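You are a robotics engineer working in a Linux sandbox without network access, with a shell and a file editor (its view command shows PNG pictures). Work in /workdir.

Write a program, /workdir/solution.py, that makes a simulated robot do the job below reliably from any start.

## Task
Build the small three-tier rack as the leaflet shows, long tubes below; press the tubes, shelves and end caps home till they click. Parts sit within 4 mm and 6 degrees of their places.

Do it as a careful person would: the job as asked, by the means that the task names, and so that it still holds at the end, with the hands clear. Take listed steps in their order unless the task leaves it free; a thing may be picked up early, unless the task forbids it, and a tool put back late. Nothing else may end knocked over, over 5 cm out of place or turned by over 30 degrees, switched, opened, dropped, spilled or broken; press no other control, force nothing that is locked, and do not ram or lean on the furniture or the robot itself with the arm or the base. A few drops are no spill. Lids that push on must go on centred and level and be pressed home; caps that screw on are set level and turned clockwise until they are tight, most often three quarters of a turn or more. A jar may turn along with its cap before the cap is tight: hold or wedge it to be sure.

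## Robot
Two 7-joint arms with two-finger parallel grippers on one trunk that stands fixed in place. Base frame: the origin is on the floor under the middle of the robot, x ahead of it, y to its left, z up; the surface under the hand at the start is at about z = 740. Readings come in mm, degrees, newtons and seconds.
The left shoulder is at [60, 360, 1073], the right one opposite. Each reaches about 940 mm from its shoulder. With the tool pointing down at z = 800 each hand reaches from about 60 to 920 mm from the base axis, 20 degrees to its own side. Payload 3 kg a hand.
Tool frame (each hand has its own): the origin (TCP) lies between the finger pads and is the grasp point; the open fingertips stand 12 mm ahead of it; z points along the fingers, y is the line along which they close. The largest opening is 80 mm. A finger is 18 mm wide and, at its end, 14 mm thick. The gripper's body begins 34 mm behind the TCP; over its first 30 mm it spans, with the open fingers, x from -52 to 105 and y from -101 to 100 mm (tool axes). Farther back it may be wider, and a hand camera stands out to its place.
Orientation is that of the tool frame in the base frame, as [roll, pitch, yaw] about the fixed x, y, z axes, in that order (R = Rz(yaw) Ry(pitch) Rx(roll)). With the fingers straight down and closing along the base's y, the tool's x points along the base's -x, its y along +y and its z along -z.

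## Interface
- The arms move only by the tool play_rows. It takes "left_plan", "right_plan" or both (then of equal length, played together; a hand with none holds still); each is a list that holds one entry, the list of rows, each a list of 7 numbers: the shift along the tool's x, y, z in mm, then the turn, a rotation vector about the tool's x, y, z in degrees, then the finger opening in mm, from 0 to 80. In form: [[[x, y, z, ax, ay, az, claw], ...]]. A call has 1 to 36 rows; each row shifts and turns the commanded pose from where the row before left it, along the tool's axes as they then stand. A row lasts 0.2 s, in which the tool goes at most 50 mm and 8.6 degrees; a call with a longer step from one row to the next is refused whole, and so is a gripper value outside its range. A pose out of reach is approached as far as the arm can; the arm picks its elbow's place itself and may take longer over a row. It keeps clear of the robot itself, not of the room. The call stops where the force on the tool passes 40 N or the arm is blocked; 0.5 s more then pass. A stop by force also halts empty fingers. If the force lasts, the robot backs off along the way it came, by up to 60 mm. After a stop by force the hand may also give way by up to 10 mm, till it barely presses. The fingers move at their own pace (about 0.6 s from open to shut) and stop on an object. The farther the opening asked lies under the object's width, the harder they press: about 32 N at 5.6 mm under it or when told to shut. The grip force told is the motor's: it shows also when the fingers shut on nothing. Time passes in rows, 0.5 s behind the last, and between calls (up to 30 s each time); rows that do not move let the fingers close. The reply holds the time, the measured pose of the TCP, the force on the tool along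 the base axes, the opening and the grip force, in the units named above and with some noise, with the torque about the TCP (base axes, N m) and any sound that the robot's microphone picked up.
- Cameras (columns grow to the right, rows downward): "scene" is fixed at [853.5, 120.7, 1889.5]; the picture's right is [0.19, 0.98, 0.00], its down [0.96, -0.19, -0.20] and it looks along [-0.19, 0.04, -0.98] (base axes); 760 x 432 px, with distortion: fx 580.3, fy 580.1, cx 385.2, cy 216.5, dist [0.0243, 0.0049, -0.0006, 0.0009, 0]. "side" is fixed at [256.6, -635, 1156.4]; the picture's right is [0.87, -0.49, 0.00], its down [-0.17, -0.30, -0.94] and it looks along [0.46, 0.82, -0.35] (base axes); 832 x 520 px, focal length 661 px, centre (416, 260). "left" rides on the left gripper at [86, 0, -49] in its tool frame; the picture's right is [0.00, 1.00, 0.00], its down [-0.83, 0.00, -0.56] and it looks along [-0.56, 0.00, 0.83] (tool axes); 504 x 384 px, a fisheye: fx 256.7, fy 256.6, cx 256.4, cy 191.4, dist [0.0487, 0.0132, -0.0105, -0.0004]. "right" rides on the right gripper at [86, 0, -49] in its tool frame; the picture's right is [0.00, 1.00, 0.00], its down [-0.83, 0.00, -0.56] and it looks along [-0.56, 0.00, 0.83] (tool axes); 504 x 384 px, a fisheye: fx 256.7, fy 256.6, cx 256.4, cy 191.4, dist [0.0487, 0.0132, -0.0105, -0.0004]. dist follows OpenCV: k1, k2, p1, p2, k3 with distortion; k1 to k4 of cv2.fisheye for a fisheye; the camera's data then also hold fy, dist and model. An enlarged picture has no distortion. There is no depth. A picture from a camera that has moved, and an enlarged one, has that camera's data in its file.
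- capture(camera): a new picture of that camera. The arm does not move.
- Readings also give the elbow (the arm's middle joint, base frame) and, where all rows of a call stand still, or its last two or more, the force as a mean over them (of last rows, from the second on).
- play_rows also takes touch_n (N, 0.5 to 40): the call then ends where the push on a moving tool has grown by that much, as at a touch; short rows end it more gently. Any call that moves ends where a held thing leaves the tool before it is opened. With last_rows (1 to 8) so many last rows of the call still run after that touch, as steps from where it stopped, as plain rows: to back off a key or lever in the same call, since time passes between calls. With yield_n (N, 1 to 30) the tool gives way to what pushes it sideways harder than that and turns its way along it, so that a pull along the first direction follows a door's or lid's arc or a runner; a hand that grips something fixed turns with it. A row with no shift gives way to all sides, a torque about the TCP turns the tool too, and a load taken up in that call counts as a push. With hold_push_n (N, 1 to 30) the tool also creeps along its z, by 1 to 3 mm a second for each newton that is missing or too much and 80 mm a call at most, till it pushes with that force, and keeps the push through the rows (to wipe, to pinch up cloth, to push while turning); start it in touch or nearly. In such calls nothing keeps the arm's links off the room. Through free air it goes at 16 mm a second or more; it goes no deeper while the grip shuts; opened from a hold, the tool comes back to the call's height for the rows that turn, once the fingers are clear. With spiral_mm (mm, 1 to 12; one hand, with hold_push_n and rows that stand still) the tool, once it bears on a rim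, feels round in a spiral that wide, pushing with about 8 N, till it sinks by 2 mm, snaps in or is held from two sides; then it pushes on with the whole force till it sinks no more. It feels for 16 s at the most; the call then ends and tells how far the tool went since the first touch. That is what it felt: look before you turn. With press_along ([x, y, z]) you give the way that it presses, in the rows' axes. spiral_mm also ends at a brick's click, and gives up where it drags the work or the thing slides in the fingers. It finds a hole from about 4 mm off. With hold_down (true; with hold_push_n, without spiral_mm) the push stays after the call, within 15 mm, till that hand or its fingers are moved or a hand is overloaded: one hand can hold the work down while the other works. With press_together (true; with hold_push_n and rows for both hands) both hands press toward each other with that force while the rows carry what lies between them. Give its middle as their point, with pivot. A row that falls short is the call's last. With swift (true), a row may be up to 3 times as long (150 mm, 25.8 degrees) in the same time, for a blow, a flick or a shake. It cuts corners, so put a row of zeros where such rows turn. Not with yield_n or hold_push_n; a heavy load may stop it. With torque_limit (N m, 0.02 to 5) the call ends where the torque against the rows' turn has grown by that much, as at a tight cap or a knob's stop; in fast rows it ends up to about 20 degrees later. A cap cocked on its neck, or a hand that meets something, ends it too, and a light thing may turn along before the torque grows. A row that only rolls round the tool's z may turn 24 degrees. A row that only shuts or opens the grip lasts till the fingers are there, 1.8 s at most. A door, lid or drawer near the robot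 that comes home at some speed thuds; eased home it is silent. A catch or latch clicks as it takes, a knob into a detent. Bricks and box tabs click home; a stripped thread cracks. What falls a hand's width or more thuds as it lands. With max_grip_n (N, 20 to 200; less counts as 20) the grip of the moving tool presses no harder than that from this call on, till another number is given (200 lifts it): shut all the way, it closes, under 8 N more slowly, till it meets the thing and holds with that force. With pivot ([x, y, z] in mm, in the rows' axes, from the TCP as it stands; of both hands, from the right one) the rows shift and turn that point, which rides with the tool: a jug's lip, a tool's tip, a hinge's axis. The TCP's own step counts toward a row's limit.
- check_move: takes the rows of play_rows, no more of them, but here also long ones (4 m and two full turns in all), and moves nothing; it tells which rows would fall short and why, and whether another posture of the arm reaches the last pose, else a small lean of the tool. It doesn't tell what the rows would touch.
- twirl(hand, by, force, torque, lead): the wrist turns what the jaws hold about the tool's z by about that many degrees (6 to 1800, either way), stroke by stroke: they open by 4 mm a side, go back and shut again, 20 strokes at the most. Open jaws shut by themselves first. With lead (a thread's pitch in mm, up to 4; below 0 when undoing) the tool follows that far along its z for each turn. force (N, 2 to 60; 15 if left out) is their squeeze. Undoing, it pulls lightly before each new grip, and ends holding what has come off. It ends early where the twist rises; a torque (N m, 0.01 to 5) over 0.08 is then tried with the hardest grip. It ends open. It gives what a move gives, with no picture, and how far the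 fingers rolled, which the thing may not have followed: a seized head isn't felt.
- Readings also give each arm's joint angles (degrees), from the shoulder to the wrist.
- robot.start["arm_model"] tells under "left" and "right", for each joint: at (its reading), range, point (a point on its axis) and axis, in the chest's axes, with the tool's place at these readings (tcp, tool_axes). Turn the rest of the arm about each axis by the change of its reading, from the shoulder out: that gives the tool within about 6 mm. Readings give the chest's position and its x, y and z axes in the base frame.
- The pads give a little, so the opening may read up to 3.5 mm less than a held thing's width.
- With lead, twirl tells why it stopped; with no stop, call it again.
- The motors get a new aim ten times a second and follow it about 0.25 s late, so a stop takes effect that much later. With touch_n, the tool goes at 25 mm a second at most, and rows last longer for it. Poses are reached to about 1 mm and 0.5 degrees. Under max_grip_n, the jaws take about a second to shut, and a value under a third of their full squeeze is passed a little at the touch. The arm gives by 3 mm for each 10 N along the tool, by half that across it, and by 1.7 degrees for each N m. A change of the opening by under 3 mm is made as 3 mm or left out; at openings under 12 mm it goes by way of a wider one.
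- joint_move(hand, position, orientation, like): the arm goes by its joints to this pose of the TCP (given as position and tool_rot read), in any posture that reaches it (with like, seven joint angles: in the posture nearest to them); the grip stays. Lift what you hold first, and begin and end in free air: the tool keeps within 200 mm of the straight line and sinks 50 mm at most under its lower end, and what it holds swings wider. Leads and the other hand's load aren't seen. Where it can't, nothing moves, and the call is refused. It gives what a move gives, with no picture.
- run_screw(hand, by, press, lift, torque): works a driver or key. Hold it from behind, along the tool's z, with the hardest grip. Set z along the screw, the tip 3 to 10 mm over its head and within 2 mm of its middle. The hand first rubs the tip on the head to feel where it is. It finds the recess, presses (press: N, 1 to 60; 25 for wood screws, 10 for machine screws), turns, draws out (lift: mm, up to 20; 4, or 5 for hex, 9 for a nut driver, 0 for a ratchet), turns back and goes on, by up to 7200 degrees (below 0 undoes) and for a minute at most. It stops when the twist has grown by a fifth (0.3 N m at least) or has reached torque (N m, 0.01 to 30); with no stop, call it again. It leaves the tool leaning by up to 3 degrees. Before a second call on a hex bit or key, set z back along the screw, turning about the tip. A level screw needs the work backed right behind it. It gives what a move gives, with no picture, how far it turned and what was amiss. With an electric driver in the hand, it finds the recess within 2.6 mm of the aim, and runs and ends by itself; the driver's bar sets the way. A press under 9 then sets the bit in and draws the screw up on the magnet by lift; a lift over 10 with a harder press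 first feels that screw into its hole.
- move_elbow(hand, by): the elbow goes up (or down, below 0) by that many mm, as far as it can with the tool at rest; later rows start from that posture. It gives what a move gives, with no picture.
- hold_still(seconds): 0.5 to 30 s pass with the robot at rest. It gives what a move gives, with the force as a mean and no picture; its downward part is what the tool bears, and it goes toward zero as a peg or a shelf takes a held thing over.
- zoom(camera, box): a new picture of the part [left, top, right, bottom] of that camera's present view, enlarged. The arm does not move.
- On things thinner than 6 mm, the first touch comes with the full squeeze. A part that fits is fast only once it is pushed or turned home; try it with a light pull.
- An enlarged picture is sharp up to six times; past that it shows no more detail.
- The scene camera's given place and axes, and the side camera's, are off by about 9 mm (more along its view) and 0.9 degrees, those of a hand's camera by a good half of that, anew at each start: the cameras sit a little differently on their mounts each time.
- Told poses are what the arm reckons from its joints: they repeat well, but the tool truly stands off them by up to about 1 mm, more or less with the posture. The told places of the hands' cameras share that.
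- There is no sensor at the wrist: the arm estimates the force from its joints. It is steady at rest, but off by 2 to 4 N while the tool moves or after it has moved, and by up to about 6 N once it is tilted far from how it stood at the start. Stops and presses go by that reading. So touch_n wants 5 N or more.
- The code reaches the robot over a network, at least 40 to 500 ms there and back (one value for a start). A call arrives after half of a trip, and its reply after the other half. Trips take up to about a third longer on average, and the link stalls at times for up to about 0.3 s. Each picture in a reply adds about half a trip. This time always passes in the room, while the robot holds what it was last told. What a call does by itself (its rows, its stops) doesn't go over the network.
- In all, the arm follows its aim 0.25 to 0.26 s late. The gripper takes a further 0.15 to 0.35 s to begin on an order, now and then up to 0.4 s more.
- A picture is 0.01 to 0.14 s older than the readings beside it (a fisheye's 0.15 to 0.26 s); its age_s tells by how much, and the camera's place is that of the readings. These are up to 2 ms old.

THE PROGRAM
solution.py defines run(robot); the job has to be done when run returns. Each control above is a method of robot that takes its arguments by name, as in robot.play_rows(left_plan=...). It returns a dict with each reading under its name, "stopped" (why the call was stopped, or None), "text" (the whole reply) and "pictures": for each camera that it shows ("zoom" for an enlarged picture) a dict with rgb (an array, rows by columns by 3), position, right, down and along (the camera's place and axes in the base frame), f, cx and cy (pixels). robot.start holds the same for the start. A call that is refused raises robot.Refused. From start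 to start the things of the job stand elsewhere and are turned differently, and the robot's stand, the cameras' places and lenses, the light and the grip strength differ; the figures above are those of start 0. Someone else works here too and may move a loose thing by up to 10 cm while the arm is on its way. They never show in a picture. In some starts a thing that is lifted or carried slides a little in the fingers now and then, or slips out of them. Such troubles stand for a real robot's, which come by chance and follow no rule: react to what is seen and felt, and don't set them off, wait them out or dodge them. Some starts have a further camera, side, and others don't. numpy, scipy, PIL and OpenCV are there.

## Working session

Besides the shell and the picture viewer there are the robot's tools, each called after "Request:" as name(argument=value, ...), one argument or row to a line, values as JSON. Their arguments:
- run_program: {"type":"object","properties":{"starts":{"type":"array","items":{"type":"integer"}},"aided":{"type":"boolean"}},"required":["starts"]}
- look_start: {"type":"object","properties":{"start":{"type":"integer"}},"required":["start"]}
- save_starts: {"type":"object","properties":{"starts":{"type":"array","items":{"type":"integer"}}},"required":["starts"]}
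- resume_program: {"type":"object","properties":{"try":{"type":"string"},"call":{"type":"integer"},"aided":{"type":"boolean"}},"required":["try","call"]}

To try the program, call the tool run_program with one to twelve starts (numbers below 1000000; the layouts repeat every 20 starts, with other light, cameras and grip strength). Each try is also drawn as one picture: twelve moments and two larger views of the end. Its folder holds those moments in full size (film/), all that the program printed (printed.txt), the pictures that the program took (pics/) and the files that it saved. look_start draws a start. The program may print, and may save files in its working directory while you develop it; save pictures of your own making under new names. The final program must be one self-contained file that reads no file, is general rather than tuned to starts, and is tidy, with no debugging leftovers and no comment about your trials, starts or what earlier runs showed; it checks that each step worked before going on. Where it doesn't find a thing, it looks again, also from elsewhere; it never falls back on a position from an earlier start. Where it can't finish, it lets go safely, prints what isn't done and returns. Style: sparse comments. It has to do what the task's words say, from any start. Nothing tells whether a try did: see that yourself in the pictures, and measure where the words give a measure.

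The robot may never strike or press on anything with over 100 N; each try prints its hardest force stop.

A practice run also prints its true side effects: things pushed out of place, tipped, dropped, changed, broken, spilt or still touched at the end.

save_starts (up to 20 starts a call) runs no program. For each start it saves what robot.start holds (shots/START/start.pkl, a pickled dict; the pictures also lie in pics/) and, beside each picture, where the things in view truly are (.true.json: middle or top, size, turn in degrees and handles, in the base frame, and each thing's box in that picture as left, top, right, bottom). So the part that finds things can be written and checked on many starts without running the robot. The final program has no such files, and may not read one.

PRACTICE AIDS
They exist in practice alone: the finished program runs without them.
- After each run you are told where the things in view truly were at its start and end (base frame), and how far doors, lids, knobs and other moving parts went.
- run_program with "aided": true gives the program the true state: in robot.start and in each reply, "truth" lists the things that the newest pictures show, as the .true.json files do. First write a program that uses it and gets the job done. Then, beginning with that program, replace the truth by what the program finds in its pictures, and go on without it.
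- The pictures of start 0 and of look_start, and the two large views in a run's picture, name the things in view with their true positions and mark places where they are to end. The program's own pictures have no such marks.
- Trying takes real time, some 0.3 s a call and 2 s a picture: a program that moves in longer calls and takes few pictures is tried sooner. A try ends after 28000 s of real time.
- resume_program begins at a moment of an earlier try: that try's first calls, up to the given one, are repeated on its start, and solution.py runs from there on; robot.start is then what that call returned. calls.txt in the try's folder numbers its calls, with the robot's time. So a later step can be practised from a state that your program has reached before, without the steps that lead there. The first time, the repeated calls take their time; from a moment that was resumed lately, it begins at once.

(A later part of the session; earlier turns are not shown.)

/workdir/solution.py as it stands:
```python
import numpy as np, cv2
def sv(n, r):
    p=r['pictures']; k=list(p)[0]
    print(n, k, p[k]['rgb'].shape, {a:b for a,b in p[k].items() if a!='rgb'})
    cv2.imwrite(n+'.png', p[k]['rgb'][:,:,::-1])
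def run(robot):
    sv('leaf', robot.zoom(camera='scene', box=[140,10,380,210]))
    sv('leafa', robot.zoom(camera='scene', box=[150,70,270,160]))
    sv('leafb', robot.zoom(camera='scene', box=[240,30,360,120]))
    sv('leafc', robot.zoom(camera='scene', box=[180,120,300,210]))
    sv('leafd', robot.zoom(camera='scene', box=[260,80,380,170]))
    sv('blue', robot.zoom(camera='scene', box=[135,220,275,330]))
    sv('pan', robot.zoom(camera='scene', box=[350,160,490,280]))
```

View /workdir/v/a.png

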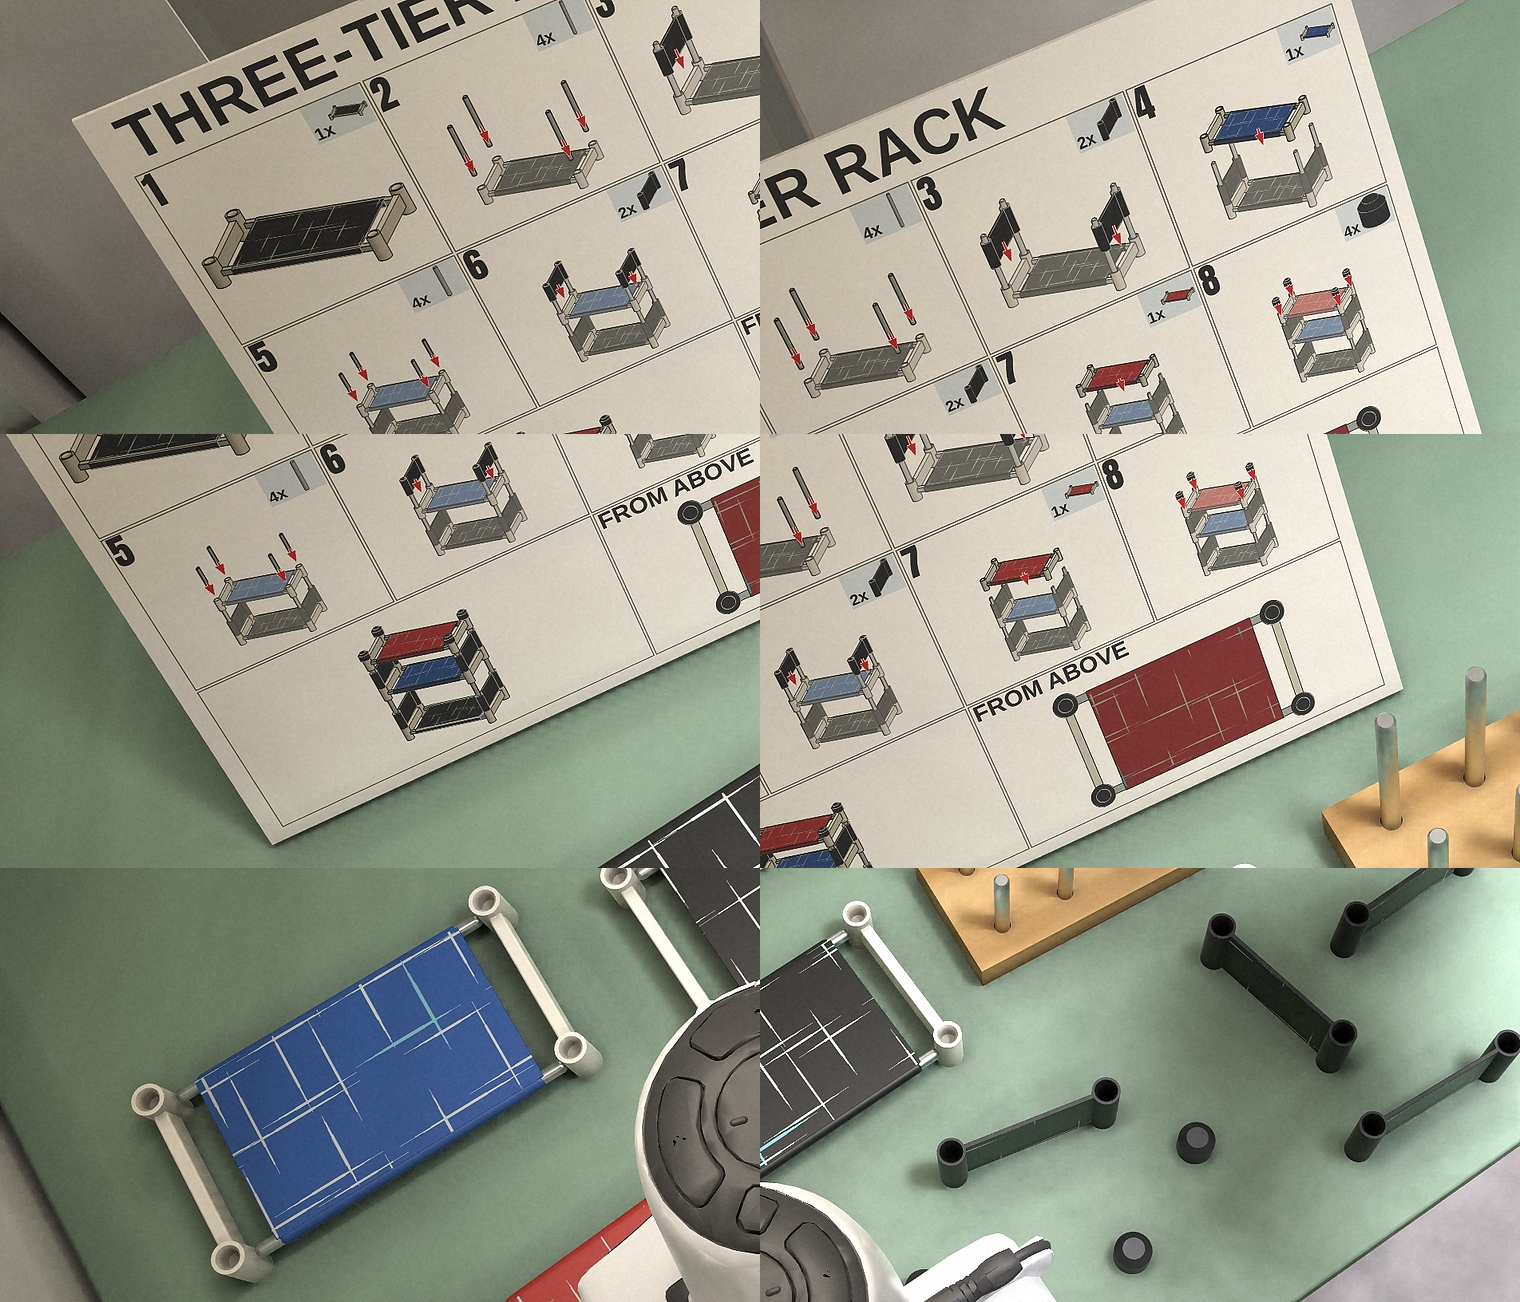

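View /workdir/runs/002_start1/film.png

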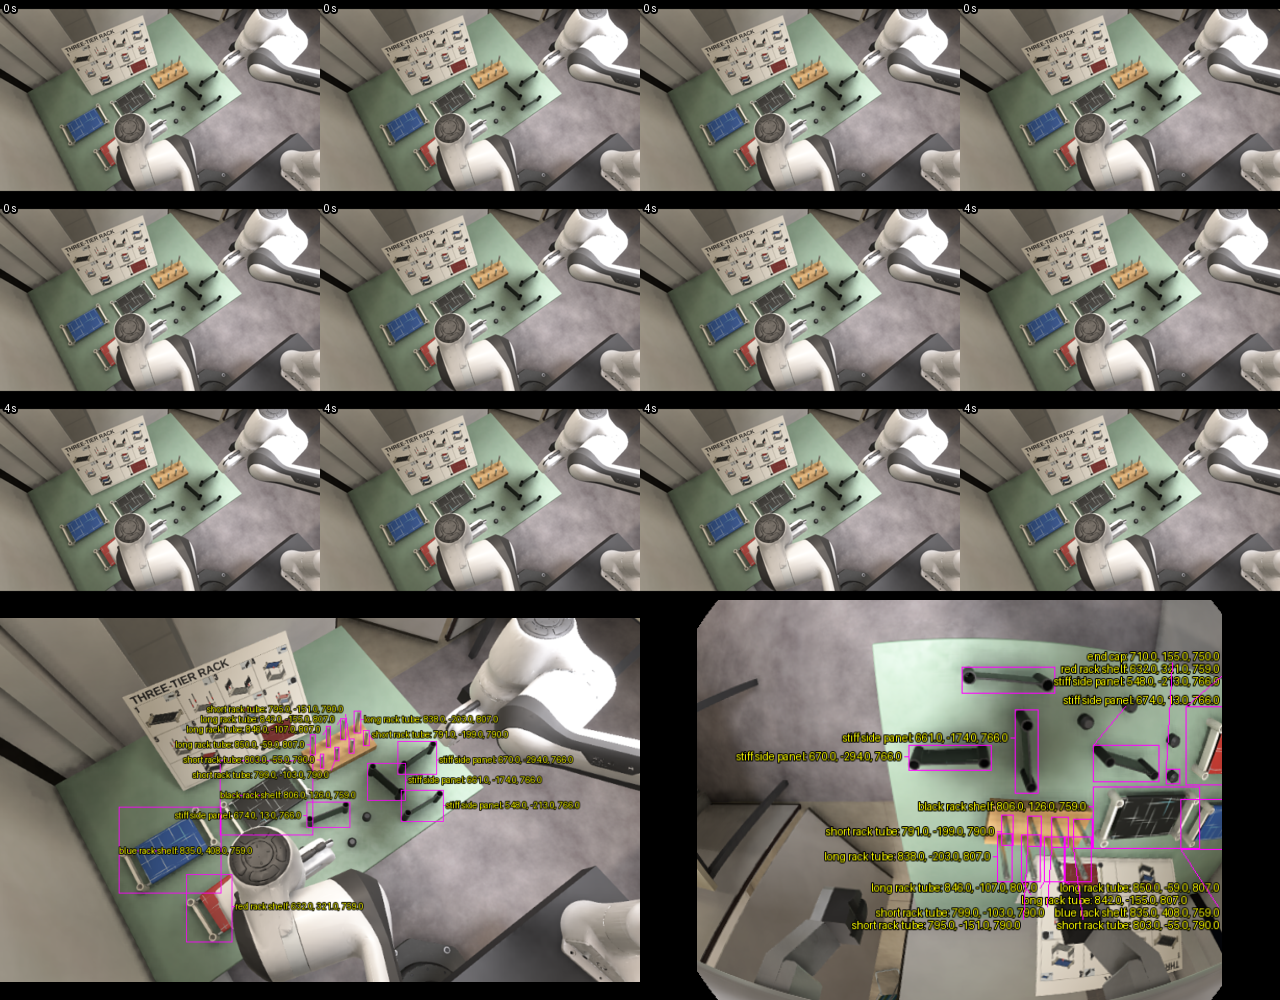

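```bash
cd /workdir; cat > dev/lay.py <<'E'
import json,pickle,glob,numpy as np
for s in range(20):
    d=pickle.load(open(f'shots/{s}/start.pkl','rb'))
    T={}
    for f in glob.glob(f'shots/{s}/pics/*.true.json'):
        for t in json.load(open(f))['things']:
            T[(t['name'],tuple(t['centre']))]=t
    print('---',s,'L',d['left_position'],d['left_tool_rot'],'R',d['right_position'],d['right_tool_rot'],'chest',d['chest position'],np.round(d['chest axes'][0],3), list(d['pictures']))
    sc=d['pictures']['scene']; print('   scene',sc['position'],sc['along'],sc['f'])
    for n in sorted(set(k[0] for k in T)):
        L=[t for k,t in T.items() if k[0]==n]
        if 'tube' in n:
            c=np.array([t['centre'] for t in L]); print('  ',n,len(L),c.mean(0),L[0]['yaw'])
        else: print('  ',n,[(int(t['centre'][0]),int(t['centre'][1]),int(t['centre'][2]),int(t['yaw'])) for t in L])
E
python3 dev/lay.py
```

```text
--- 0 L [603.2, 299.7, 1099.9] [180.0, 0.0, -179.9] R [561.8, -245.5, 1035.6] [-180.0, 0.0, -179.9] chest [-0.0, -0.2, 1073.0] [1. 0. 0.] ['scene', 'right', 'left', 'side']
   scene [ 853.5  120.7 1889.5] [-0.1945  0.0377 -0.9802] 580.3
   black rack shelf [(721, 151, 759, -2)]
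   blue rack shelf [(792, 553, 759, -85)]
   end cap [(553, 343, 750, 179)]
   long rack tube 4 [838.   -58.25 807.  ] -85.0
   red rack shelf [(577, 608, 759, 128)]
   short rack tube 4 [790. -62. 790.] -85.0
   stiff side panel [(493, -151, 766, -4), (591, -214, 766, -118), (682, -13, 766, -25), (645, -143, 766, 96)]
--- 1 L [526.6, 213.1, 1092.6] [180.0, 0.0, 179.9] R [580.4, -274.2, 1095.8] [-180.0, 0.0, 180.0] chest [0.1, 0.1, 1072.9] [1. 0. 0.] ['scene', 'right', 'left', 'side']
   scene [ 407.8  203.9 1819.8] [ 0.2722 -0.1871 -0.9439] 480.8
   black rack shelf [(806, 126, 759, -89)]
   blue rack shelf [(835, 408, 759, -91)]
   end cap [(710, 155, 750, 119)]
   long rack tube 4 [ 844. -131.  807.] -95.0
   red rack shelf [(632, 321, 759, 93)]
   short rack tube 4 [ 797. -127.  790.] -95.0
   stiff side panel [(674, 13, 766, -12), (661, -174, 766, 100), (670, -294, 766, -179), (548, -213, 766, -3)]
--- 2 L [641.3, 271.9, 1044.4] [-180.0, -0.1, 180.0] R [492.8, -177.4, 1004.4] [-180.0, 0.0, -180.0] chest [0.1, -0.0, 1073.2] [1. 0. 0.] ['scene', 'right', 'left', 'side']
   scene [ 278.2   67.  1822.8] [ 0.2667  0.0234 -0.9635] 527.9
   black rack shelf [(681, 141, 759, 106)]
   blue rack shelf [(657, 468, 759, 32)]
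   end cap [(470, 327, 750, 82)]
   long rack tube 4 [ 711.25 -109.75  807.  ] -77.0
   red rack shelf [(442, 539, 759, -96)]
   short rack tube 4 [ 664.5 -120.5  790. ] -77.0
   stiff side panel [(505, -25, 766, 72), (591, -80, 766, -179), (452, -177, 766, 2), (516, -174, 766, -161)]
--- 3 L [474.5, 266.3, 995.5] [-180.0, 0.0, -180.0] R [560.9, -207.5, 1094.7] [179.9, 0.1, -180.0] chest [-0.1, 0.1, 1072.9] [1. 0. 0.] ['scene', 'right', 'left', 'side']
   scene [ 456.1  141.7 1857.6] [ 0.1113 -0.0117 -0.9937] 435.1
   black rack shelf [(725, 191, 759, -93)]
   blue rack shelf [(855, 524, 759, -1)]
   end cap [(746, 401, 750, -19)]
   long rack tube 4 [ 831.25 -128.    807.  ] -93.0
   red rack shelf [(594, 523, 759, -113)]
   short rack tube 4 [ 783.25 -126.    790.  ] -93.0
   stiff side panel [(667, -4, 766, 79), (547, -167, 766, -95), (550, -246, 766, -112), (504, -55, 766, 128)]
--- 4 L [396.7, 348.2, 1032.4] [180.0, 0.0, 180.0] R [433.5, -551.8, 1083.6] [180.0, 0.0, -180.0] chest [0.1, 0.2, 1073.1] [1. 0. 0.] ['scene', 'right', 'left', 'side']
   scene [ 355.9 -218.6 1975. ] [ 0.2394  0.3054 -0.9216] 580.3
   black rack shelf [(638, 318, 759, 40)]
   blue rack shelf [(765, 582, 759, -132)]
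   end cap [(440, 443, 750, -111)]
   long rack tube 4 [729.    16.25 807.  ] -97.0
   red rack shelf [(537, 613, 759, 90)]
   short rack tube 4 [681.    22.25 790.  ] -97.0
   stiff side panel [(435, 267, 766, 176), (527, -38, 766, 108), (763, -127, 766, 78), (508, 92, 766, 131)]
--- 5 L [560.2, 156.7, 1054.9] [179.8, 0.0, 179.9] R [521.6, -307.7, 1029.0] [180.0, 0.0, -179.9] chest [0.0, 0.0, 1073.0] [1. 0. 0.] ['scene', 'right', 'left', 'side']
   scene [ 367.1  177.4 1867.8] [ 0.2146 -0.1407 -0.9665] 395.2
   black rack shelf [(634, 154, 759, 96)]
   blue rack shelf [(726, 443, 759, 68)]
   end cap [(474, 343, 750, 68)]
   long rack tube 4 [ 774.5 -192.   807. ] -91.0
   red rack shelf [(540, 511, 759, -89)]
   short rack tube 4 [ 726.5 -192.   790. ] -91.0
   stiff side panel [(563, -101, 766, 99), (576, -207, 766, 99), (545, -317, 766, -118), (530, -254, 766, -90)]
--- 6 L [586.3, 334.7, 1011.7] [179.9, -0.1, 179.9] R [596.2, -168.7, 1086.5] [180.0, 0.0, -180.0] chest [0.2, 0.1, 1072.9] [1. 0. 0.] ['scene', 'right', 'left', 'side']
   scene [ 269.3   58.8 2144.4] [ 0.212   0.0827 -0.9738] 523.9
   black rack shelf [(740, 322, 759, -80)]
   blue rack shelf [(747, 606, 759, 169)]
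   end cap [(507, 262, 750, -94)]
   long rack tube 4 [789. -48. 807.] -90.0
   red rack shelf [(541, 536, 759, -91)]
   short rack tube 4 [741. -48. 790.] -90.0
   stiff side panel [(564, 40, 766, 158), (579, -170, 766, 78), (679, 43, 766, 170), (478, -76, 766, 1)]
--- 7 L [642.6, 172.4, 1040.8] [-180.0, 0.0, -179.9] R [617.5, -313.8, 1101.8] [180.0, 0.0, -179.9] chest [-0.0, 0.1, 1073.0] [1. 0. 0.] ['scene', 'right', 'left', 'side']
   scene [  97.9   49.9 1841.5] [ 0.4194 -0.0092 -0.9078] 580.3
   black rack shelf [(607, 149, 759, -90)]
   blue rack shelf [(582, 404, 759, -13)]
   end cap [(416, 272, 750, -6)]
   long rack tube 4 [ 649.  -175.5  807. ] -102.0
   red rack shelf [(376, 475, 759, 89)]
   short rack tube 4 [ 602.  -165.5  790. ] -102.0
   stiff side panel [(428, -15, 766, 95), (483, -170, 766, 64), (517, -314, 766, -86), (377, -297, 766, 120)]
--- 8 L [559.3, 269.2, 1099.7] [-180.0, 0.0, -179.9] R [498.9, -279.6, 1020.5] [180.0, 0.0, -180.0] chest [0.1, 0.1, 1073.1] [1. 0. 0.] ['scene', 'right', 'left', 'side']
   scene [ 487.2  -96.5 1836.7] [ 0.1708  0.0993 -0.9803] 375.2
   black rack shelf [(760, 138, 759, -97)]
   blue rack shelf [(763, 460, 759, -112)]
   end cap [(545, 311, 750, 164)]
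   long rack tube 4 [ 845.  -163.5  807. ] -82.0
   red rack shelf [(543, 474, 759, -86)]
   short rack tube 4 [ 797.5 -170.   790. ] -82.0
   stiff side panel [(504, -229, 766, -13), (633, -305, 766, 109), (682, -61, 766, 179), (518, -84, 766, -176)]
--- 9 L [473.3, 292.8, 1056.7] [179.9, -0.1, 180.0] R [667.9, -187.5, 1091.5] [-180.0, 0.0, -180.0] chest [0.0, 0.1, 1073.0] [1. 0. 0.] ['scene', 'right', 'left', 'side']
   scene [ 592.7  131.1 1866.7] [ 0.0362 -0.0168 -0.9992] 461.2
   black rack shelf [(718, 189, 759, 59)]
   blue rack shelf [(886, 532, 759, 179)]
   end cap [(707, 408, 750, -3)]
   long rack tube 4 [ 804.5 -102.   807. ] -113.0
   red rack shelf [(541, 520, 759, 85)]
   short rack tube 4 [760.25 -83.5  790.  ] -113.0
   stiff side panel [(667, -140, 766, 179), (527, -12, 766, -84), (530, -222, 766, -76), (556, -141, 766, -116)]
--- 10 L [628.5, 301.1, 1025.6] [-180.0, 0.0, -180.0] R [646.1, -241.0, 1004.4] [-180.0, 0.0, -179.9] chest [-0.1, -0.1, 1072.8] [1. 0. 0.] ['scene', 'right', 'left', 'side']
   scene [ 310.7  106.7 1796.9] [ 2.623e-01 -4.000e-04 -9.650e-01] 476.1
   black rack shelf [(703, 200, 759, 102)]
   blue rack shelf [(770, 510, 759, -94)]
   end cap [(580, 218, 750, -136)]
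   long rack tube 4 [ 767.25 -118.    807.  ] -103.0
   red rack shelf [(545, 500, 759, -97)]
   short rack tube 4 [ 720.25 -107.25  790.  ] -103.0
   stiff side panel [(523, -32, 766, -108), (591, -98, 766, -94), (530, 38, 766, 77), (530, -157, 766, 94)]
--- 11 L [516.6, 233.2, 1053.2] [179.9, 0.1, 179.5] R [554.6, -172.3, 1079.6] [180.0, 0.0, -179.9] chest [0.0, -0.1, 1073.2] [1. 0. 0.] ['scene', 'right', 'left', 'side']
   scene [ 393.7   45.5 1799.6] [ 0.1133  0.0476 -0.9924] 386.7
   black rack shelf [(610, 182, 759, -90)]
   blue rack shelf [(696, 442, 759, -82)]
   end cap [(440, 259, 750, -54)]
   long rack tube 4 [ 587. -133.  807.] -92.0
   red rack shelf [(535, 475, 759, 94)]
   short rack tube 4 [ 539. -131.  790.] -92.0
   stiff side panel [(728, 117, 766, 23), (746, -53, 766, -13), (434, -167, 766, 55), (434, -52, 766, 79)]
--- 12 L [490.1, 335.6, 1035.5] [-180.0, 0.0, -180.0] R [556.9, -15.0, 1087.3] [180.0, 0.0, -180.0] chest [0.1, -0.1, 1073.0] [1. 0. 0.] ['scene', 'right', 'left', 'side']
   scene [ 842.8  298.  1823.9] [-0.2817 -0.0241 -0.9592] 580.3
   black rack shelf [(627, 321, 759, 92)]
   blue rack shelf [(683, 610, 759, -107)]
   end cap [(432, 414, 750, -169)]
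   long rack tube 4 [750.25  45.   807.  ] -93.0
   red rack shelf [(475, 580, 759, -103)]
   short rack tube 4 [702.5  47.  790. ] -93.0
   stiff side panel [(674, -145, 766, 94), (442, -122, 766, -80), (582, -49, 766, 21), (594, 121, 766, -175)]
--- 13 L [596.9, 161.2, 1047.6] [179.9, -0.1, 179.9] R [490.8, -184.1, 1060.3] [180.0, 0.0, -179.9] chest [-0.0, -0.1, 1072.8] [1. 0. 0.] ['scene', 'right', 'left', 'side']
   scene [ 333.6  195.4 1871.5] [ 0.13   -0.1422 -0.9813] 357.0
   black rack shelf [(666, 203, 759, -100)]
   blue rack shelf [(735, 476, 759, 161)]
   end cap [(532, 171, 750, -34)]
   long rack tube 4 [ 709.75 -154.    807.  ] -88.0
   red rack shelf [(456, 476, 759, -102)]
   short rack tube 4 [ 661.75 -156.    790.  ] -88.0
   stiff side panel [(519, 10, 766, 179), (420, -131, 766, 153), (533, -92, 766, 85), (432, -279, 766, 65)]
--- 14 L [466.4, 286.9, 1044.2] [-180.0, 0.0, -180.0] R [511.6, -137.1, 1096.9] [180.0, 0.0, 180.0] chest [-0.1, 0.1, 1073.0] [1. 0. 0.] ['scene', 'right', 'left', 'side']
   scene [ 216.3   86.6 1810. ] [ 0.2754  0.0954 -0.9566] 431.6
   black rack shelf [(690, 271, 759, 86)]
   blue rack shelf [(652, 539, 759, -72)]
   end cap [(362, 300, 750, 141)]
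   long rack tube 4 [747. -27. 807.] -93.0
   red rack shelf [(454, 509, 759, -96)]
   short rack tube 4 [699. -25. 790.] -93.0
   stiff side panel [(428, 31, 766, -31), (583, -6, 766, -153), (479, -139, 766, 86), (499, -219, 766, -118)]
--- 15 L [613.2, 275.9, 1024.0] [-180.0, 0.0, -180.0] R [540.1, -265.7, 1065.3] [-180.0, 0.0, -180.0] chest [0.0, -0.1, 1073.1] [1. 0. 0.] ['scene', 'right', 'left', 'side']
   scene [ 169.2  125.  1781.8] [ 0.3734 -0.0832 -0.9239] 574.9
   black rack shelf [(526, 177, 759, 100)]
   blue rack shelf [(724, 464, 759, 89)]
   end cap [(394, 270, 750, -19)]
   long rack tube 4 [ 683.5 -210.5  807. ] -111.0
   red rack shelf [(428, 462, 759, -92)]
   short rack tube 4 [ 638.75 -193.25  790.  ] -111.0
   stiff side panel [(329, -155, 766, -180), (407, -20, 766, 126), (448, -144, 766, 114), (511, -23, 766, -6)]
--- 16 L [617.6, 196.7, 1072.4] [179.8, 0.0, 180.0] R [495.7, -241.9, 1031.4] [180.0, 0.0, 180.0] chest [0.1, -0.2, 1073.1] [1. 0. 0.] ['scene', 'right', 'left', 'side']
   scene [ 428.1   29.9 1891.8] [ 0.0963  0.0295 -0.9949] 580.3
   black rack shelf [(666, 103, 759, -90)]
   blue rack shelf [(634, 424, 759, -85)]
   end cap [(476, 221, 750, 141)]
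   long rack tube 4 [ 668.75 -205.    807.  ] -89.0
   red rack shelf [(462, 429, 759, -98)]
   short rack tube 4 [ 620.75 -206.    790.  ] -89.0
   stiff side panel [(513, -69, 766, 122), (814, -277, 766, 177), (510, -328, 766, -73), (530, 70, 766, -120)]
--- 17 L [592.2, 291.9, 1095.5] [-180.0, 0.0, 180.0] R [592.7, -249.1, 1088.7] [180.0, 0.0, 180.0] chest [-0.0, -0.1, 1073.2] [1. 0. 0.] ['scene', 'right', 'left', 'side']
   scene [ 365.8   60.4 1850.6] [ 0.1384  0.0172 -0.9902] 412.7
   black rack shelf [(723, 158, 759, 177)]
   blue rack shelf [(758, 501, 759, 14)]
   end cap [(652, 341, 750, -13)]
   long rack tube 4 [ 728.5 -154.5  807. ] -79.0
   red rack shelf [(517, 443, 759, -75)]
   short rack tube 4 [ 681.25 -163.5   790.  ] -79.0
   stiff side panel [(653, 30, 766, -111), (605, -303, 766, -95), (535, -132, 766, -178), (477, -228, 766, 172)]
--- 18 L [621.2, 207.6, 1097.9] [180.0, 0.0, -179.9] R [476.1, -221.7, 1061.9] [-180.0, -0.1, -179.8] chest [0.1, -0.1, 1073.2] [1. 0. 0.] ['scene', 'right', 'left', 'side']
   scene [ 293.2  124.1 2173.6] [ 0.2873  0.0043 -0.9578] 580.3
   black rack shelf [(689, 132, 759, -91)]
   blue rack shelf [(791, 414, 759, -111)]
   end cap [(492, 280, 750, 13)]
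   long rack tube 4 [ 806.25 -156.25  807.  ] -70.0
   red rack shelf [(591, 430, 759, -87)]
   short rack tube 4 [ 761.25 -172.5   790.  ] -70.0
   stiff side panel [(593, -170, 766, 6), (566, -76, 766, 95), (460, -129, 766, -5), (532, -268, 766, -13)]
--- 19 L [662.7, 218.2, 1082.6] [-180.0, 0.0, 180.0] R [519.0, -213.7, 1092.9] [-180.0, -0.1, 180.0] chest [0.0, 0.1, 1072.9] [1. 0. 0.] ['scene', 'right', 'left', 'side']
   scene [ 820.9 -161.2 1784.8] [-0.1203  0.241  -0.963 ] 462.8
   black rack shelf [(716, 186, 759, -6)]
   blue rack shelf [(786, 463, 759, 103)]
   end cap [(525, 230, 750, 10)]
   long rack tube 4 [ 816.5 -162.5  807. ] -101.0
   red rack shelf [(613, 437, 759, -85)]
   short rack tube 4 [ 769.5 -153.5  790. ] -101.0
   stiff side panel [(584, -64, 766, 61), (709, 53, 766, 77), (544, -148, 766, -111), (628, -274, 766, 83)]
```

```bash
cd /workdir; cat > dev/base.py <<'E'
import numpy as np, cv2, pickle, time
from scipy.spatial.transform import Rotation as Rot
np.set_printoptions(precision=2, suppress=True, linewidth=160)
def rpy(a): return Rot.from_euler('xyz', a, degrees=True).as_matrix()
def rv(v): return Rot.from_rotvec(v, degrees=True).as_matrix()
def down(yaw, tilt=0.0):
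    "camera side points away from heading yaw; fingers lean toward the heading by tilt"
    return rv([0,0,yaw]) @ rv([0,-tilt,0]) @ np.diag([-1.,1,-1])
def project(p, X):
    X=np.atleast_2d(X)-p['position']
    x,y,z=X@p['right'],X@p['down'],X@p['along']
    if p.get('model')=='fisheye':
        r=np.hypot(x,y); t=np.arctan2(r,z); k=p['dist']
        s=t*(1+k[0]*t**2+k[1]*t**4+k[2]*t**6+k[3]*t**8)/np.maximum(r,1e-9)
        return np.c_[p['cx']+p['f']*x*s,p['cy']+p['fy']*y*s]
    return np.c_[p['cx']+p['f']*x/z,p['cy']+p['f']*y/z]
class Bot:
    def __init__(s,robot):
        s.r=robot; s.last=robot.start; s.claw={h:80 if robot.start[h+'_grasp_force']<5 else 0 for h in('left','right')}; s.n=0
    def pose(s,h): return np.array(s.last[h+'_position']), rpy(s.last[h+'_tool_rot'])
    def show(s,h,tag=''):
        l=s.last; print(tag,'t',l['time_s'],l[h+'_position'],l[h+'_tool_rot'],'F',l[h+'_force'],'T',l[h+'_wrist_torque'],'w',l[h+'_grip_width'],l[h+'_grasp_force'],'stop',l['stopped'],{k:v for k,v in l.items() if not k.startswith(('left','right','chest')) and k not in('text','pictures','time_s','stopped','truth')})
    def rows(s,h,rows,**k):
        s.last=s.r.play_rows(**{h+'_plan':[[list(map(float,r)) for r in rows]]},**k); return s.last
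    def go(s,h,p,R=None,step=40,claw=None,wait=0,**k):
        p0,R0=s.pose(h); R=R0 if R is None else R
        if claw is not None: s.claw[h]=claw
        w=Rot.from_matrix(R0.T@R).as_rotvec(degrees=True); d=np.array(p,float)-p0
        n=int(max(1,np.ceil(np.linalg.norm(d)/step),np.ceil(np.linalg.norm(w)/8)))
        rows=[[*((R0@rv(w*i/n)).T@d/n),*(w/n),s.claw[h]] for i in range(n)]+[[0]*6+[s.claw[h]]]*wait
        for i in range(0,len(rows),36): s.rows(h,rows[i:i+36],**k)
        return s.last
    def grip(s,h,w,n=1,**k):
        s.claw[h]=w; return s.rows(h,[[0]*6+[w]]*n,**k)
    def keep(s,r,name):
        p=list(r['pictures'].values())[0]; s.last=r
        cv2.imwrite(name+'.png',p['rgb'][:,:,::-1]); pickle.dump(r,open(name+'.pkl','wb')); return p
    def cap(s,c,name): return s.keep(s.r.capture(camera=c),name)
    def zoom(s,c,box,name): return s.keep(s.r.zoom(camera=c,box=[float(b) for b in box]),name)
    def zoomat(s,c,p,X,w,name):
        u,v=project(p,X)[0]; H,W=p['rgb'].shape[:2]; h=w*H/W
        u=np.clip(u,w/2,W-w/2); v=np.clip(v,h/2,H-h/2)
        return s.zoom(c,[u-w/2,v-h/2,u+w/2,v+h/2],name)
E
cat > dev/e1.py <<'E'
def run(robot):
    b=Bot(robot); t=time.time()
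    r=b.go('left',[640,151,900],down(0)); print(r['text']); print(r.keys(), list(r['pictures'])); print(time.time()-t)
    b.go('left',[640,151,900],down(0)); b.show('left')
    p=b.cap('left','a0'); print(time.time()-t)
    z=b.zoomat('left',p,[616,154,770],200,'a1'); print({k:v for k,v in z.items() if k!='rgb'},z['rgb'].shape, time.time()-t)
    z=b.zoomat('left',p,[618,206,770],84,'a2'); print({k:v for k,v in z.items() if k!='rgb'},z['rgb'].shape)
    b.go('left',[553,343,900],down(0)); b.show('left')
    b.go('left',[553,343,800],down(0)); b.show('left')
    p=b.cap('left','a3')
    b.zoomat('left',p,[553,343,750],84,'a4')
    b.grip('left',0); b.show('left')
    p=b.cap('left','a5')
    b.grip('left',80); 
    b.go('left',[553,343,1000],down(0)); b.show('left')
    b.go('right',[660,-13,900],down(0)); b.show('right')
    p=b.cap('right','a6')
    b.zoomat('right',p,[682,-13,770],200,'a7')
    b.zoomat('right',p,[790,-38,800],200,'a8')
    p=b.cap('side','s0')
    b.zoomat('side',p,[721,151,760],200,'s1')
    b.zoomat('side',p,[577,608,760],140,'s2')
    b.zoomat('side',p,[591,-214,760],160,'s3')
    b.zoomat('side',p,[553,343,760],140,'s4')
    print(time.time()-t)
E
cat dev/base.py dev/e1.py > solution.py
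cat > dev/tile.py <<'E'
import cv2,sys,numpy as np
# tile.py out cols width files...
out,cols,w=sys.argv[1],int(sys.argv[2]),int(sys.argv[3]); ims=[]
for f in sys.argv[4:]:
    im=cv2.imread(f); im=cv2.resize(im,(w,int(im.shape[0]*w/im.shape[1])),interpolation=cv2.INTER_AREA if im.shape[1]>w else cv2.INTER_CUBIC)
    cv2.putText(im,f.split('/')[-1][:-4],(4,16),0,0.5,(0,255,255),1); ims.append(im)
h=max(i.shape[0] for i in ims); ims=[np.pad(i,((0,h-i.shape[0]),(0,0),(0,0))) for i in ims]
while len(ims)%cols: ims.append(np.zeros_like(ims[0]))
cv2.imwrite(out,np.vstack([np.hstack(ims[i:i+cols]) for i in range(0,len(ims),cols)]))
E
```

```text
(no output)
```

Request:
run_program(
  starts=[0],
)

```text
start 0: the program crashed; ended at 5 s after 5 calls; force stops 0; side effects: none; picture: runs/003_start0/film.png
truly, at the start (base frame, mm): black rack shelf middle [721.0, 151.0, 759.0], turned -2.0 degrees; stiff side panel middle [493.0, -151.0, 766.0], turned -4.0 degrees; stiff side panel middle [591.0, -214.0, 766.0], turned -118.0 degrees; stiff side panel middle [682.0, -13.0, 766.0], turned -25.0 degrees; stiff side panel middle [645.0, -143.0, 766.0], turned 96.0 degrees; long rack tube middle [832.0, 13.0, 807.0], turned -85.0 degrees; long rack tube middle [836.0, -34.0, 807.0], turned -85.0 degrees; long rack tube middle [840.0, -82.0, 807.0], turned -85.0 degrees; long rack tube middle [844.0, -130.0, 807.0], turned -85.0 degrees; blue rack shelf middle [792.0, 553.0, 759.0], turned -85.0 degrees; short rack tube middle [784.0, 10.0, 790.0], turned -85.0 degrees; short rack tube middle [788.0, -38.0, 790.0], turned -85.0 degrees; short rack tube middle [792.0, -86.0, 790.0], turned -85.0 degrees; short rack tube middle [796.0, -134.0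, 790.0], turned -85.0 degrees; red rack shelf middle [577.0, 608.0, 759.0], turned 128.0 degrees; end cap middle [553.0, 343.0, 750.0], turned 179.0 degrees
truly, at the end (base frame, mm): black rack shelf middle [721.0, 151.0, 759.0], turned -2.0 degrees; stiff side panel middle [493.0, -151.0, 766.0], turned -4.0 degrees; stiff side panel middle [591.0, -214.0, 766.0], turned -118.0 degrees; stiff side panel middle [682.0, -13.0, 766.0], turned -25.0 degrees; stiff side panel middle [645.0, -143.0, 766.0], turned 96.0 degrees; long rack tube middle [832.0, 13.0, 807.0], turned -85.0 degrees; long rack tube middle [836.0, -34.0, 807.0], turned -85.0 degrees; long rack tube middle [840.0, -82.0, 807.0], turned -85.0 degrees; long rack tube middle [844.0, -130.0, 807.0], turned -85.0 degrees; blue rack shelf middle [792.0, 553.0, 759.0], turned -85.0 degrees; short rack tube middle [784.0, 10.0, 790.0], turned -85.0 degrees; short rack tube middle [788.0, -38.0, 790.0], turned -85.0 degrees; short rack tube middle [792.0, -86.0, 790.0], turned -85.0 degrees; short rack tube middle [796.0, -134.0, 790.0], turned -85.0 degrees; red rack shelf middle [577.0, 608.0, 759.0], turned 128.0 degrees; end cap middle [553.0, 343.0, 750.0], turned 179.0 degrees
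time_s: 2.1
left_position: [640.0, 150.6, 899.6]
left_tool_rot: [179.9, 0.0, -179.9]
left_force: [1.8, -0.1, 0.4]
left_wrist_torque: [-0.09, 0.23, 0.11]
left_grip_width: 80.1
left_grasp_force: 0.1
left_joint angles: [11.2, 24.4, 9.2, 112.2, -5.6, 43.9, 23.6]
left_elbow: [257.9, 307.0, 1327.0]
right_position: [561.6, -245.4, 1035.8]
right_tool_rot: [-180.0, 0.0, -179.9]
right_force: [0.7, -1.2, 0.2]
right_wrist_torque: [0.14, 0.09, 0.02]
right_grip_width: 80.1
right_grasp_force: 0.0
right_joint angles: [7.9, -3.3, 5.0, 128.0, 0.3, 55.4, 12.5]
right_elbow: [122.0, -344.0, 1392.9]
left joints allow a turn about the tool's z of: [260.0, -130.0]
chest position: [-0.2, -0.1, 1073.0]
chest axes: [[1.0, 0.0, 0.0002], [0.0, 1.0, -0.0001], [-0.0002, 0.0001, 1.0]]
dict_keys(['stopped', 'text', 'time_s', 'left_position', 'left_tool_rot', 'left_force', 'left_wrist_torque', 'left_grip_width', 'left_grasp_force', 'left_joint angles', 'left_elbow', 'right_position', 'right_tool_rot', 'right_force', 'right_wrist_torque', 'right_grip_width', 'right_grasp_force', 'right_joint angles', 'right_elbow', "left joints allow a turn about the tool's z of", 'chest position', 'chest axes', 'pictures']) []
1.4990875720977783
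 t 3.2 [640.0, 151.0, 899.6] [180.0, 0.0, -179.9] F [2.1, -0.2, 0.4] T [-0.07, 0.2, 0.11] w 80.1 0.0 stop None {}
3.248636484146118
{'position': array([553.7, 150.6, 948.8]), 'right': array([-0.,  1., -0.]), 'down': array([0.83, 0.  , 0.56]), 'along': array([ 0.56,  0.  , -0.83]), 'f': 561.0, 'cx': 238.8, 'cy': 423.6, 'age_s': 0.183} (504, 504, 3) 4.464613199234009
{'position': array([553.7, 150.6, 948.8]), 'right': array([-0.,  1., -0.]), 'down': array([0.83, 0.  , 0.56]), 'along': array([ 0.56,  0.  , -0.83]), 'f': 1344.7, 'cx': -169.7, 'cy': 611.3, 'age_s': 0.164} (504, 504, 3)
Traceback (most recent call last):
  File "solution.py", line 51, in run
    b.go('left',[553,343,900],down(0)); b.show('left')
    ~~~~^^^^^^^^^^^^^^^^^^^^^^^^^^^^^^
  File "solution.py", line 26, in go
    p0,R0=s.pose(h); R=R0 if R is None else R
          ~~~~~~^^^
  File "solution.py", line 20, in pose
    def pose(s,h): return np.array(s.last[h+'_position']), rpy(s.last[h+'_tool_rot'])
                                   ~~~~~~^^^^^^^^^^^^^^^
KeyError: 'left_position'
```

```bash
cd /workdir; sed -i "s/p=list(r\['pictures'\].values())\[0\]; s.last=r/p=list(r['pictures'].values())[0]/; s/h=w\*H\/W/h=w if c in('left','right') else w*H\/W/" dev/base.py; sed -i "s/p=b.cap('left','a0');/p=b.cap('left','a0'); print(robot.capture(camera='left').keys());/" dev/e1.py; cat dev/base.py dev/e1.py > solution.py
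```

```text
(no output)
```

Request:
run_program(
  starts=[0],
  aided=true,
)

```text
start 0: the program ran to its end; ended at 23 s after 23 calls; force stops 0; side effects: none; picture: runs/004_start0/film.png
truly, at the start (base frame, mm): black rack shelf middle [721.0, 151.0, 759.0], turned -2.0 degrees; stiff side panel middle [493.0, -151.0, 766.0], turned -4.0 degrees; stiff side panel middle [591.0, -214.0, 766.0], turned -118.0 degrees; stiff side panel middle [682.0, -13.0, 766.0], turned -25.0 degrees; stiff side panel middle [645.0, -143.0, 766.0], turned 96.0 degrees; long rack tube middle [832.0, 13.0, 807.0], turned -85.0 degrees; long rack tube middle [836.0, -34.0, 807.0], turned -85.0 degrees; long rack tube middle [840.0, -82.0, 807.0], turned -85.0 degrees; long rack tube middle [844.0, -130.0, 807.0], turned -85.0 degrees; blue rack shelf middle [792.0, 553.0, 759.0], turned -85.0 degrees; short rack tube middle [784.0, 10.0, 790.0], turned -85.0 degrees; short rack tube middle [788.0, -38.0, 790.0], turned -85.0 degrees; short rack tube middle [792.0, -86.0, 790.0], turned -85.0 degrees; short rack tube middle [796.0, -134.0, 790.0], turned -85.0 degrees; red rack shelf middle [577.0, 608.0, 759.0], turned 128.0 degrees; end cap middle [553.0, 343.0, 750.0], turned 179.0 degrees
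truly, at the end (base frame, mm): black rack shelf middle [721.0, 151.0, 759.0], turned -2.0 degrees; stiff side panel middle [493.0, -151.0, 766.0], turned -4.0 degrees; stiff side panel middle [591.0, -214.0, 766.0], turned -118.0 degrees; stiff side panel middle [682.0, -13.0, 766.0], turned -25.0 degrees; stiff side panel middle [645.0, -143.0, 766.0], turned 96.0 degrees; long rack tube middle [832.0, 13.0, 807.0], turned -85.0 degrees; long rack tube middle [836.0, -34.0, 807.0], turned -85.0 degrees; long rack tube middle [840.0, -82.0, 807.0], turned -85.0 degrees; long rack tube middle [844.0, -130.0, 807.0], turned -85.0 degrees; blue rack shelf middle [792.0, 553.0, 759.0], turned -85.0 degrees; short rack tube middle [784.0, 10.0, 790.0], turned -85.0 degrees; short rack tube middle [788.0, -38.0, 790.0], turned -85.0 degrees; short rack tube middle [792.0, -86.0, 790.0], turned -85.0 degrees; short rack tube middle [796.0, -134.0, 790.0], turned -85.0 degrees; red rack shelf middle [577.0, 608.0, 759.0], turned 128.0 degrees; end cap middle [553.0, 343.0, 750.0], turned 179.0 degrees
time_s: 2.1
left_position: [639.5, 150.9, 900.0]
left_tool_rot: [179.9, 0.0, -179.9]
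left_force: [2.0, 0.2, 0.5]
left_wrist_torque: [-0.13, 0.27, 0.14]
left_grip_width: 80.1
left_grasp_force: 0.1
left_joint angles: [11.1, 24.3, 9.2, 112.4, -5.6, 43.8, 23.6]
left_elbow: [257.9, 308.0, 1328.0]
right_position: [561.6, -245.4, 1035.8]
right_tool_rot: [-180.0, 0.0, -179.9]
right_force: [0.3, -1.5, 0.8]
right_wrist_torque: [0.15, 0.07, 0.07]
right_grip_width: 80.1
right_grasp_force: 0.0
right_joint angles: [7.9, -3.3, 4.9, 128.0, 0.3, 55.4, 12.5]
right_elbow: [122.0, -344.0, 1392.9]
left joints allow a turn about the tool's z of: [260.0, -130.0]
chest position: [-0.2, -0.1, 1073.0]
chest axes: [[1.0, 0.0, 0.0002], [0.0, 1.0, -0.0001], [-0.0002, 0.0001, 1.0]]
dict_keys(['stopped', 'text', 'time_s', 'left_position', 'left_tool_rot', 'left_force', 'left_wrist_torque', 'left_grip_width', 'left_grasp_force', 'left_joint angles', 'left_elbow', 'right_position', 'right_tool_rot', 'right_force', 'right_wrist_torque', 'right_grip_width', 'right_grasp_force', 'right_joint angles', 'right_elbow', "left joints allow a turn about the tool's z of", 'chest position', 'chest axes', 'truth', 'pictures']) []
1.1757588386535645
 t 3.2 [640.4, 150.7, 899.4] [180.0, 0.0, -179.9] F [2.5, -0.5, 0.3] T [-0.03, 0.3, 0.12] w 80.1 0.0 stop None {}
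dict_keys(['stopped', 'text', 'taken', 'truth', 'pictures'])
4.053818464279175
{'position': array([553.8, 150.5, 948.7]), 'right': array([-0.,  1., -0.]), 'down': array([0.83, 0.  , 0.56]), 'along': array([ 0.56,  0.  , -0.83]), 'f': 539.8, 'cx': 238.1, 'cy': 427.9, 'age_s': 0.177} (504, 504, 3) 5.136471271514893
{'position': array([553.8, 150.5, 948.7]), 'right': array([-0.,  1., -0.]), 'down': array([0.83, 0.  , 0.56]), 'along': array([ 0.56,  0.  , -0.83]), 'f': 1324.2, 'cx': -168.4, 'cy': 611.2, 'age_s': 0.188} (504, 504, 3)
 t 7.3 [553.4, 344.0, 900.2] [-179.8, 0.1, -179.9] F [0.1, -0.9, 0.3] T [-0.07, -0.05, 0.01] w 80.1 0.2 stop None {}
 t 8.9 [553.3, 343.0, 799.4] [-179.9, 0.0, 179.6] F [2.7, 1.5, 1.6] T [-0.27, 0.41, 0.18] w 80.1 0.1 stop None {}
 t 11.6 [553.3, 343.1, 799.7] [-179.9, 0.1, 179.6] F [2.7, 1.3, 1.9] T [-0.27, 0.41, 0.18] w 0.0 25.4 stop None {}
 t 15.8 [553.3, 342.6, 999.8] [-180.0, -0.1, -179.9] F [0.4, -1.0, -0.4] T [-0.02, 0.23, 0.11] w 79.7 0.1 stop None {}
 t 18.3 [659.8, -12.8, 900.7] [-179.8, -0.1, -179.9] F [-0.2, -0.7, 0.1] T [0.16, -0.02, 0.01] w 80.1 0.0 stop None {}
26.74420738220215
```

```bash
cd /workdir; R=runs/004_start0; python3 dev/tile.py v/a.png 3 504 $R/a?.png; python3 dev/tile.py v/b.png 2 760 $R/s[1-4].png
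```

```text
(no output)
```

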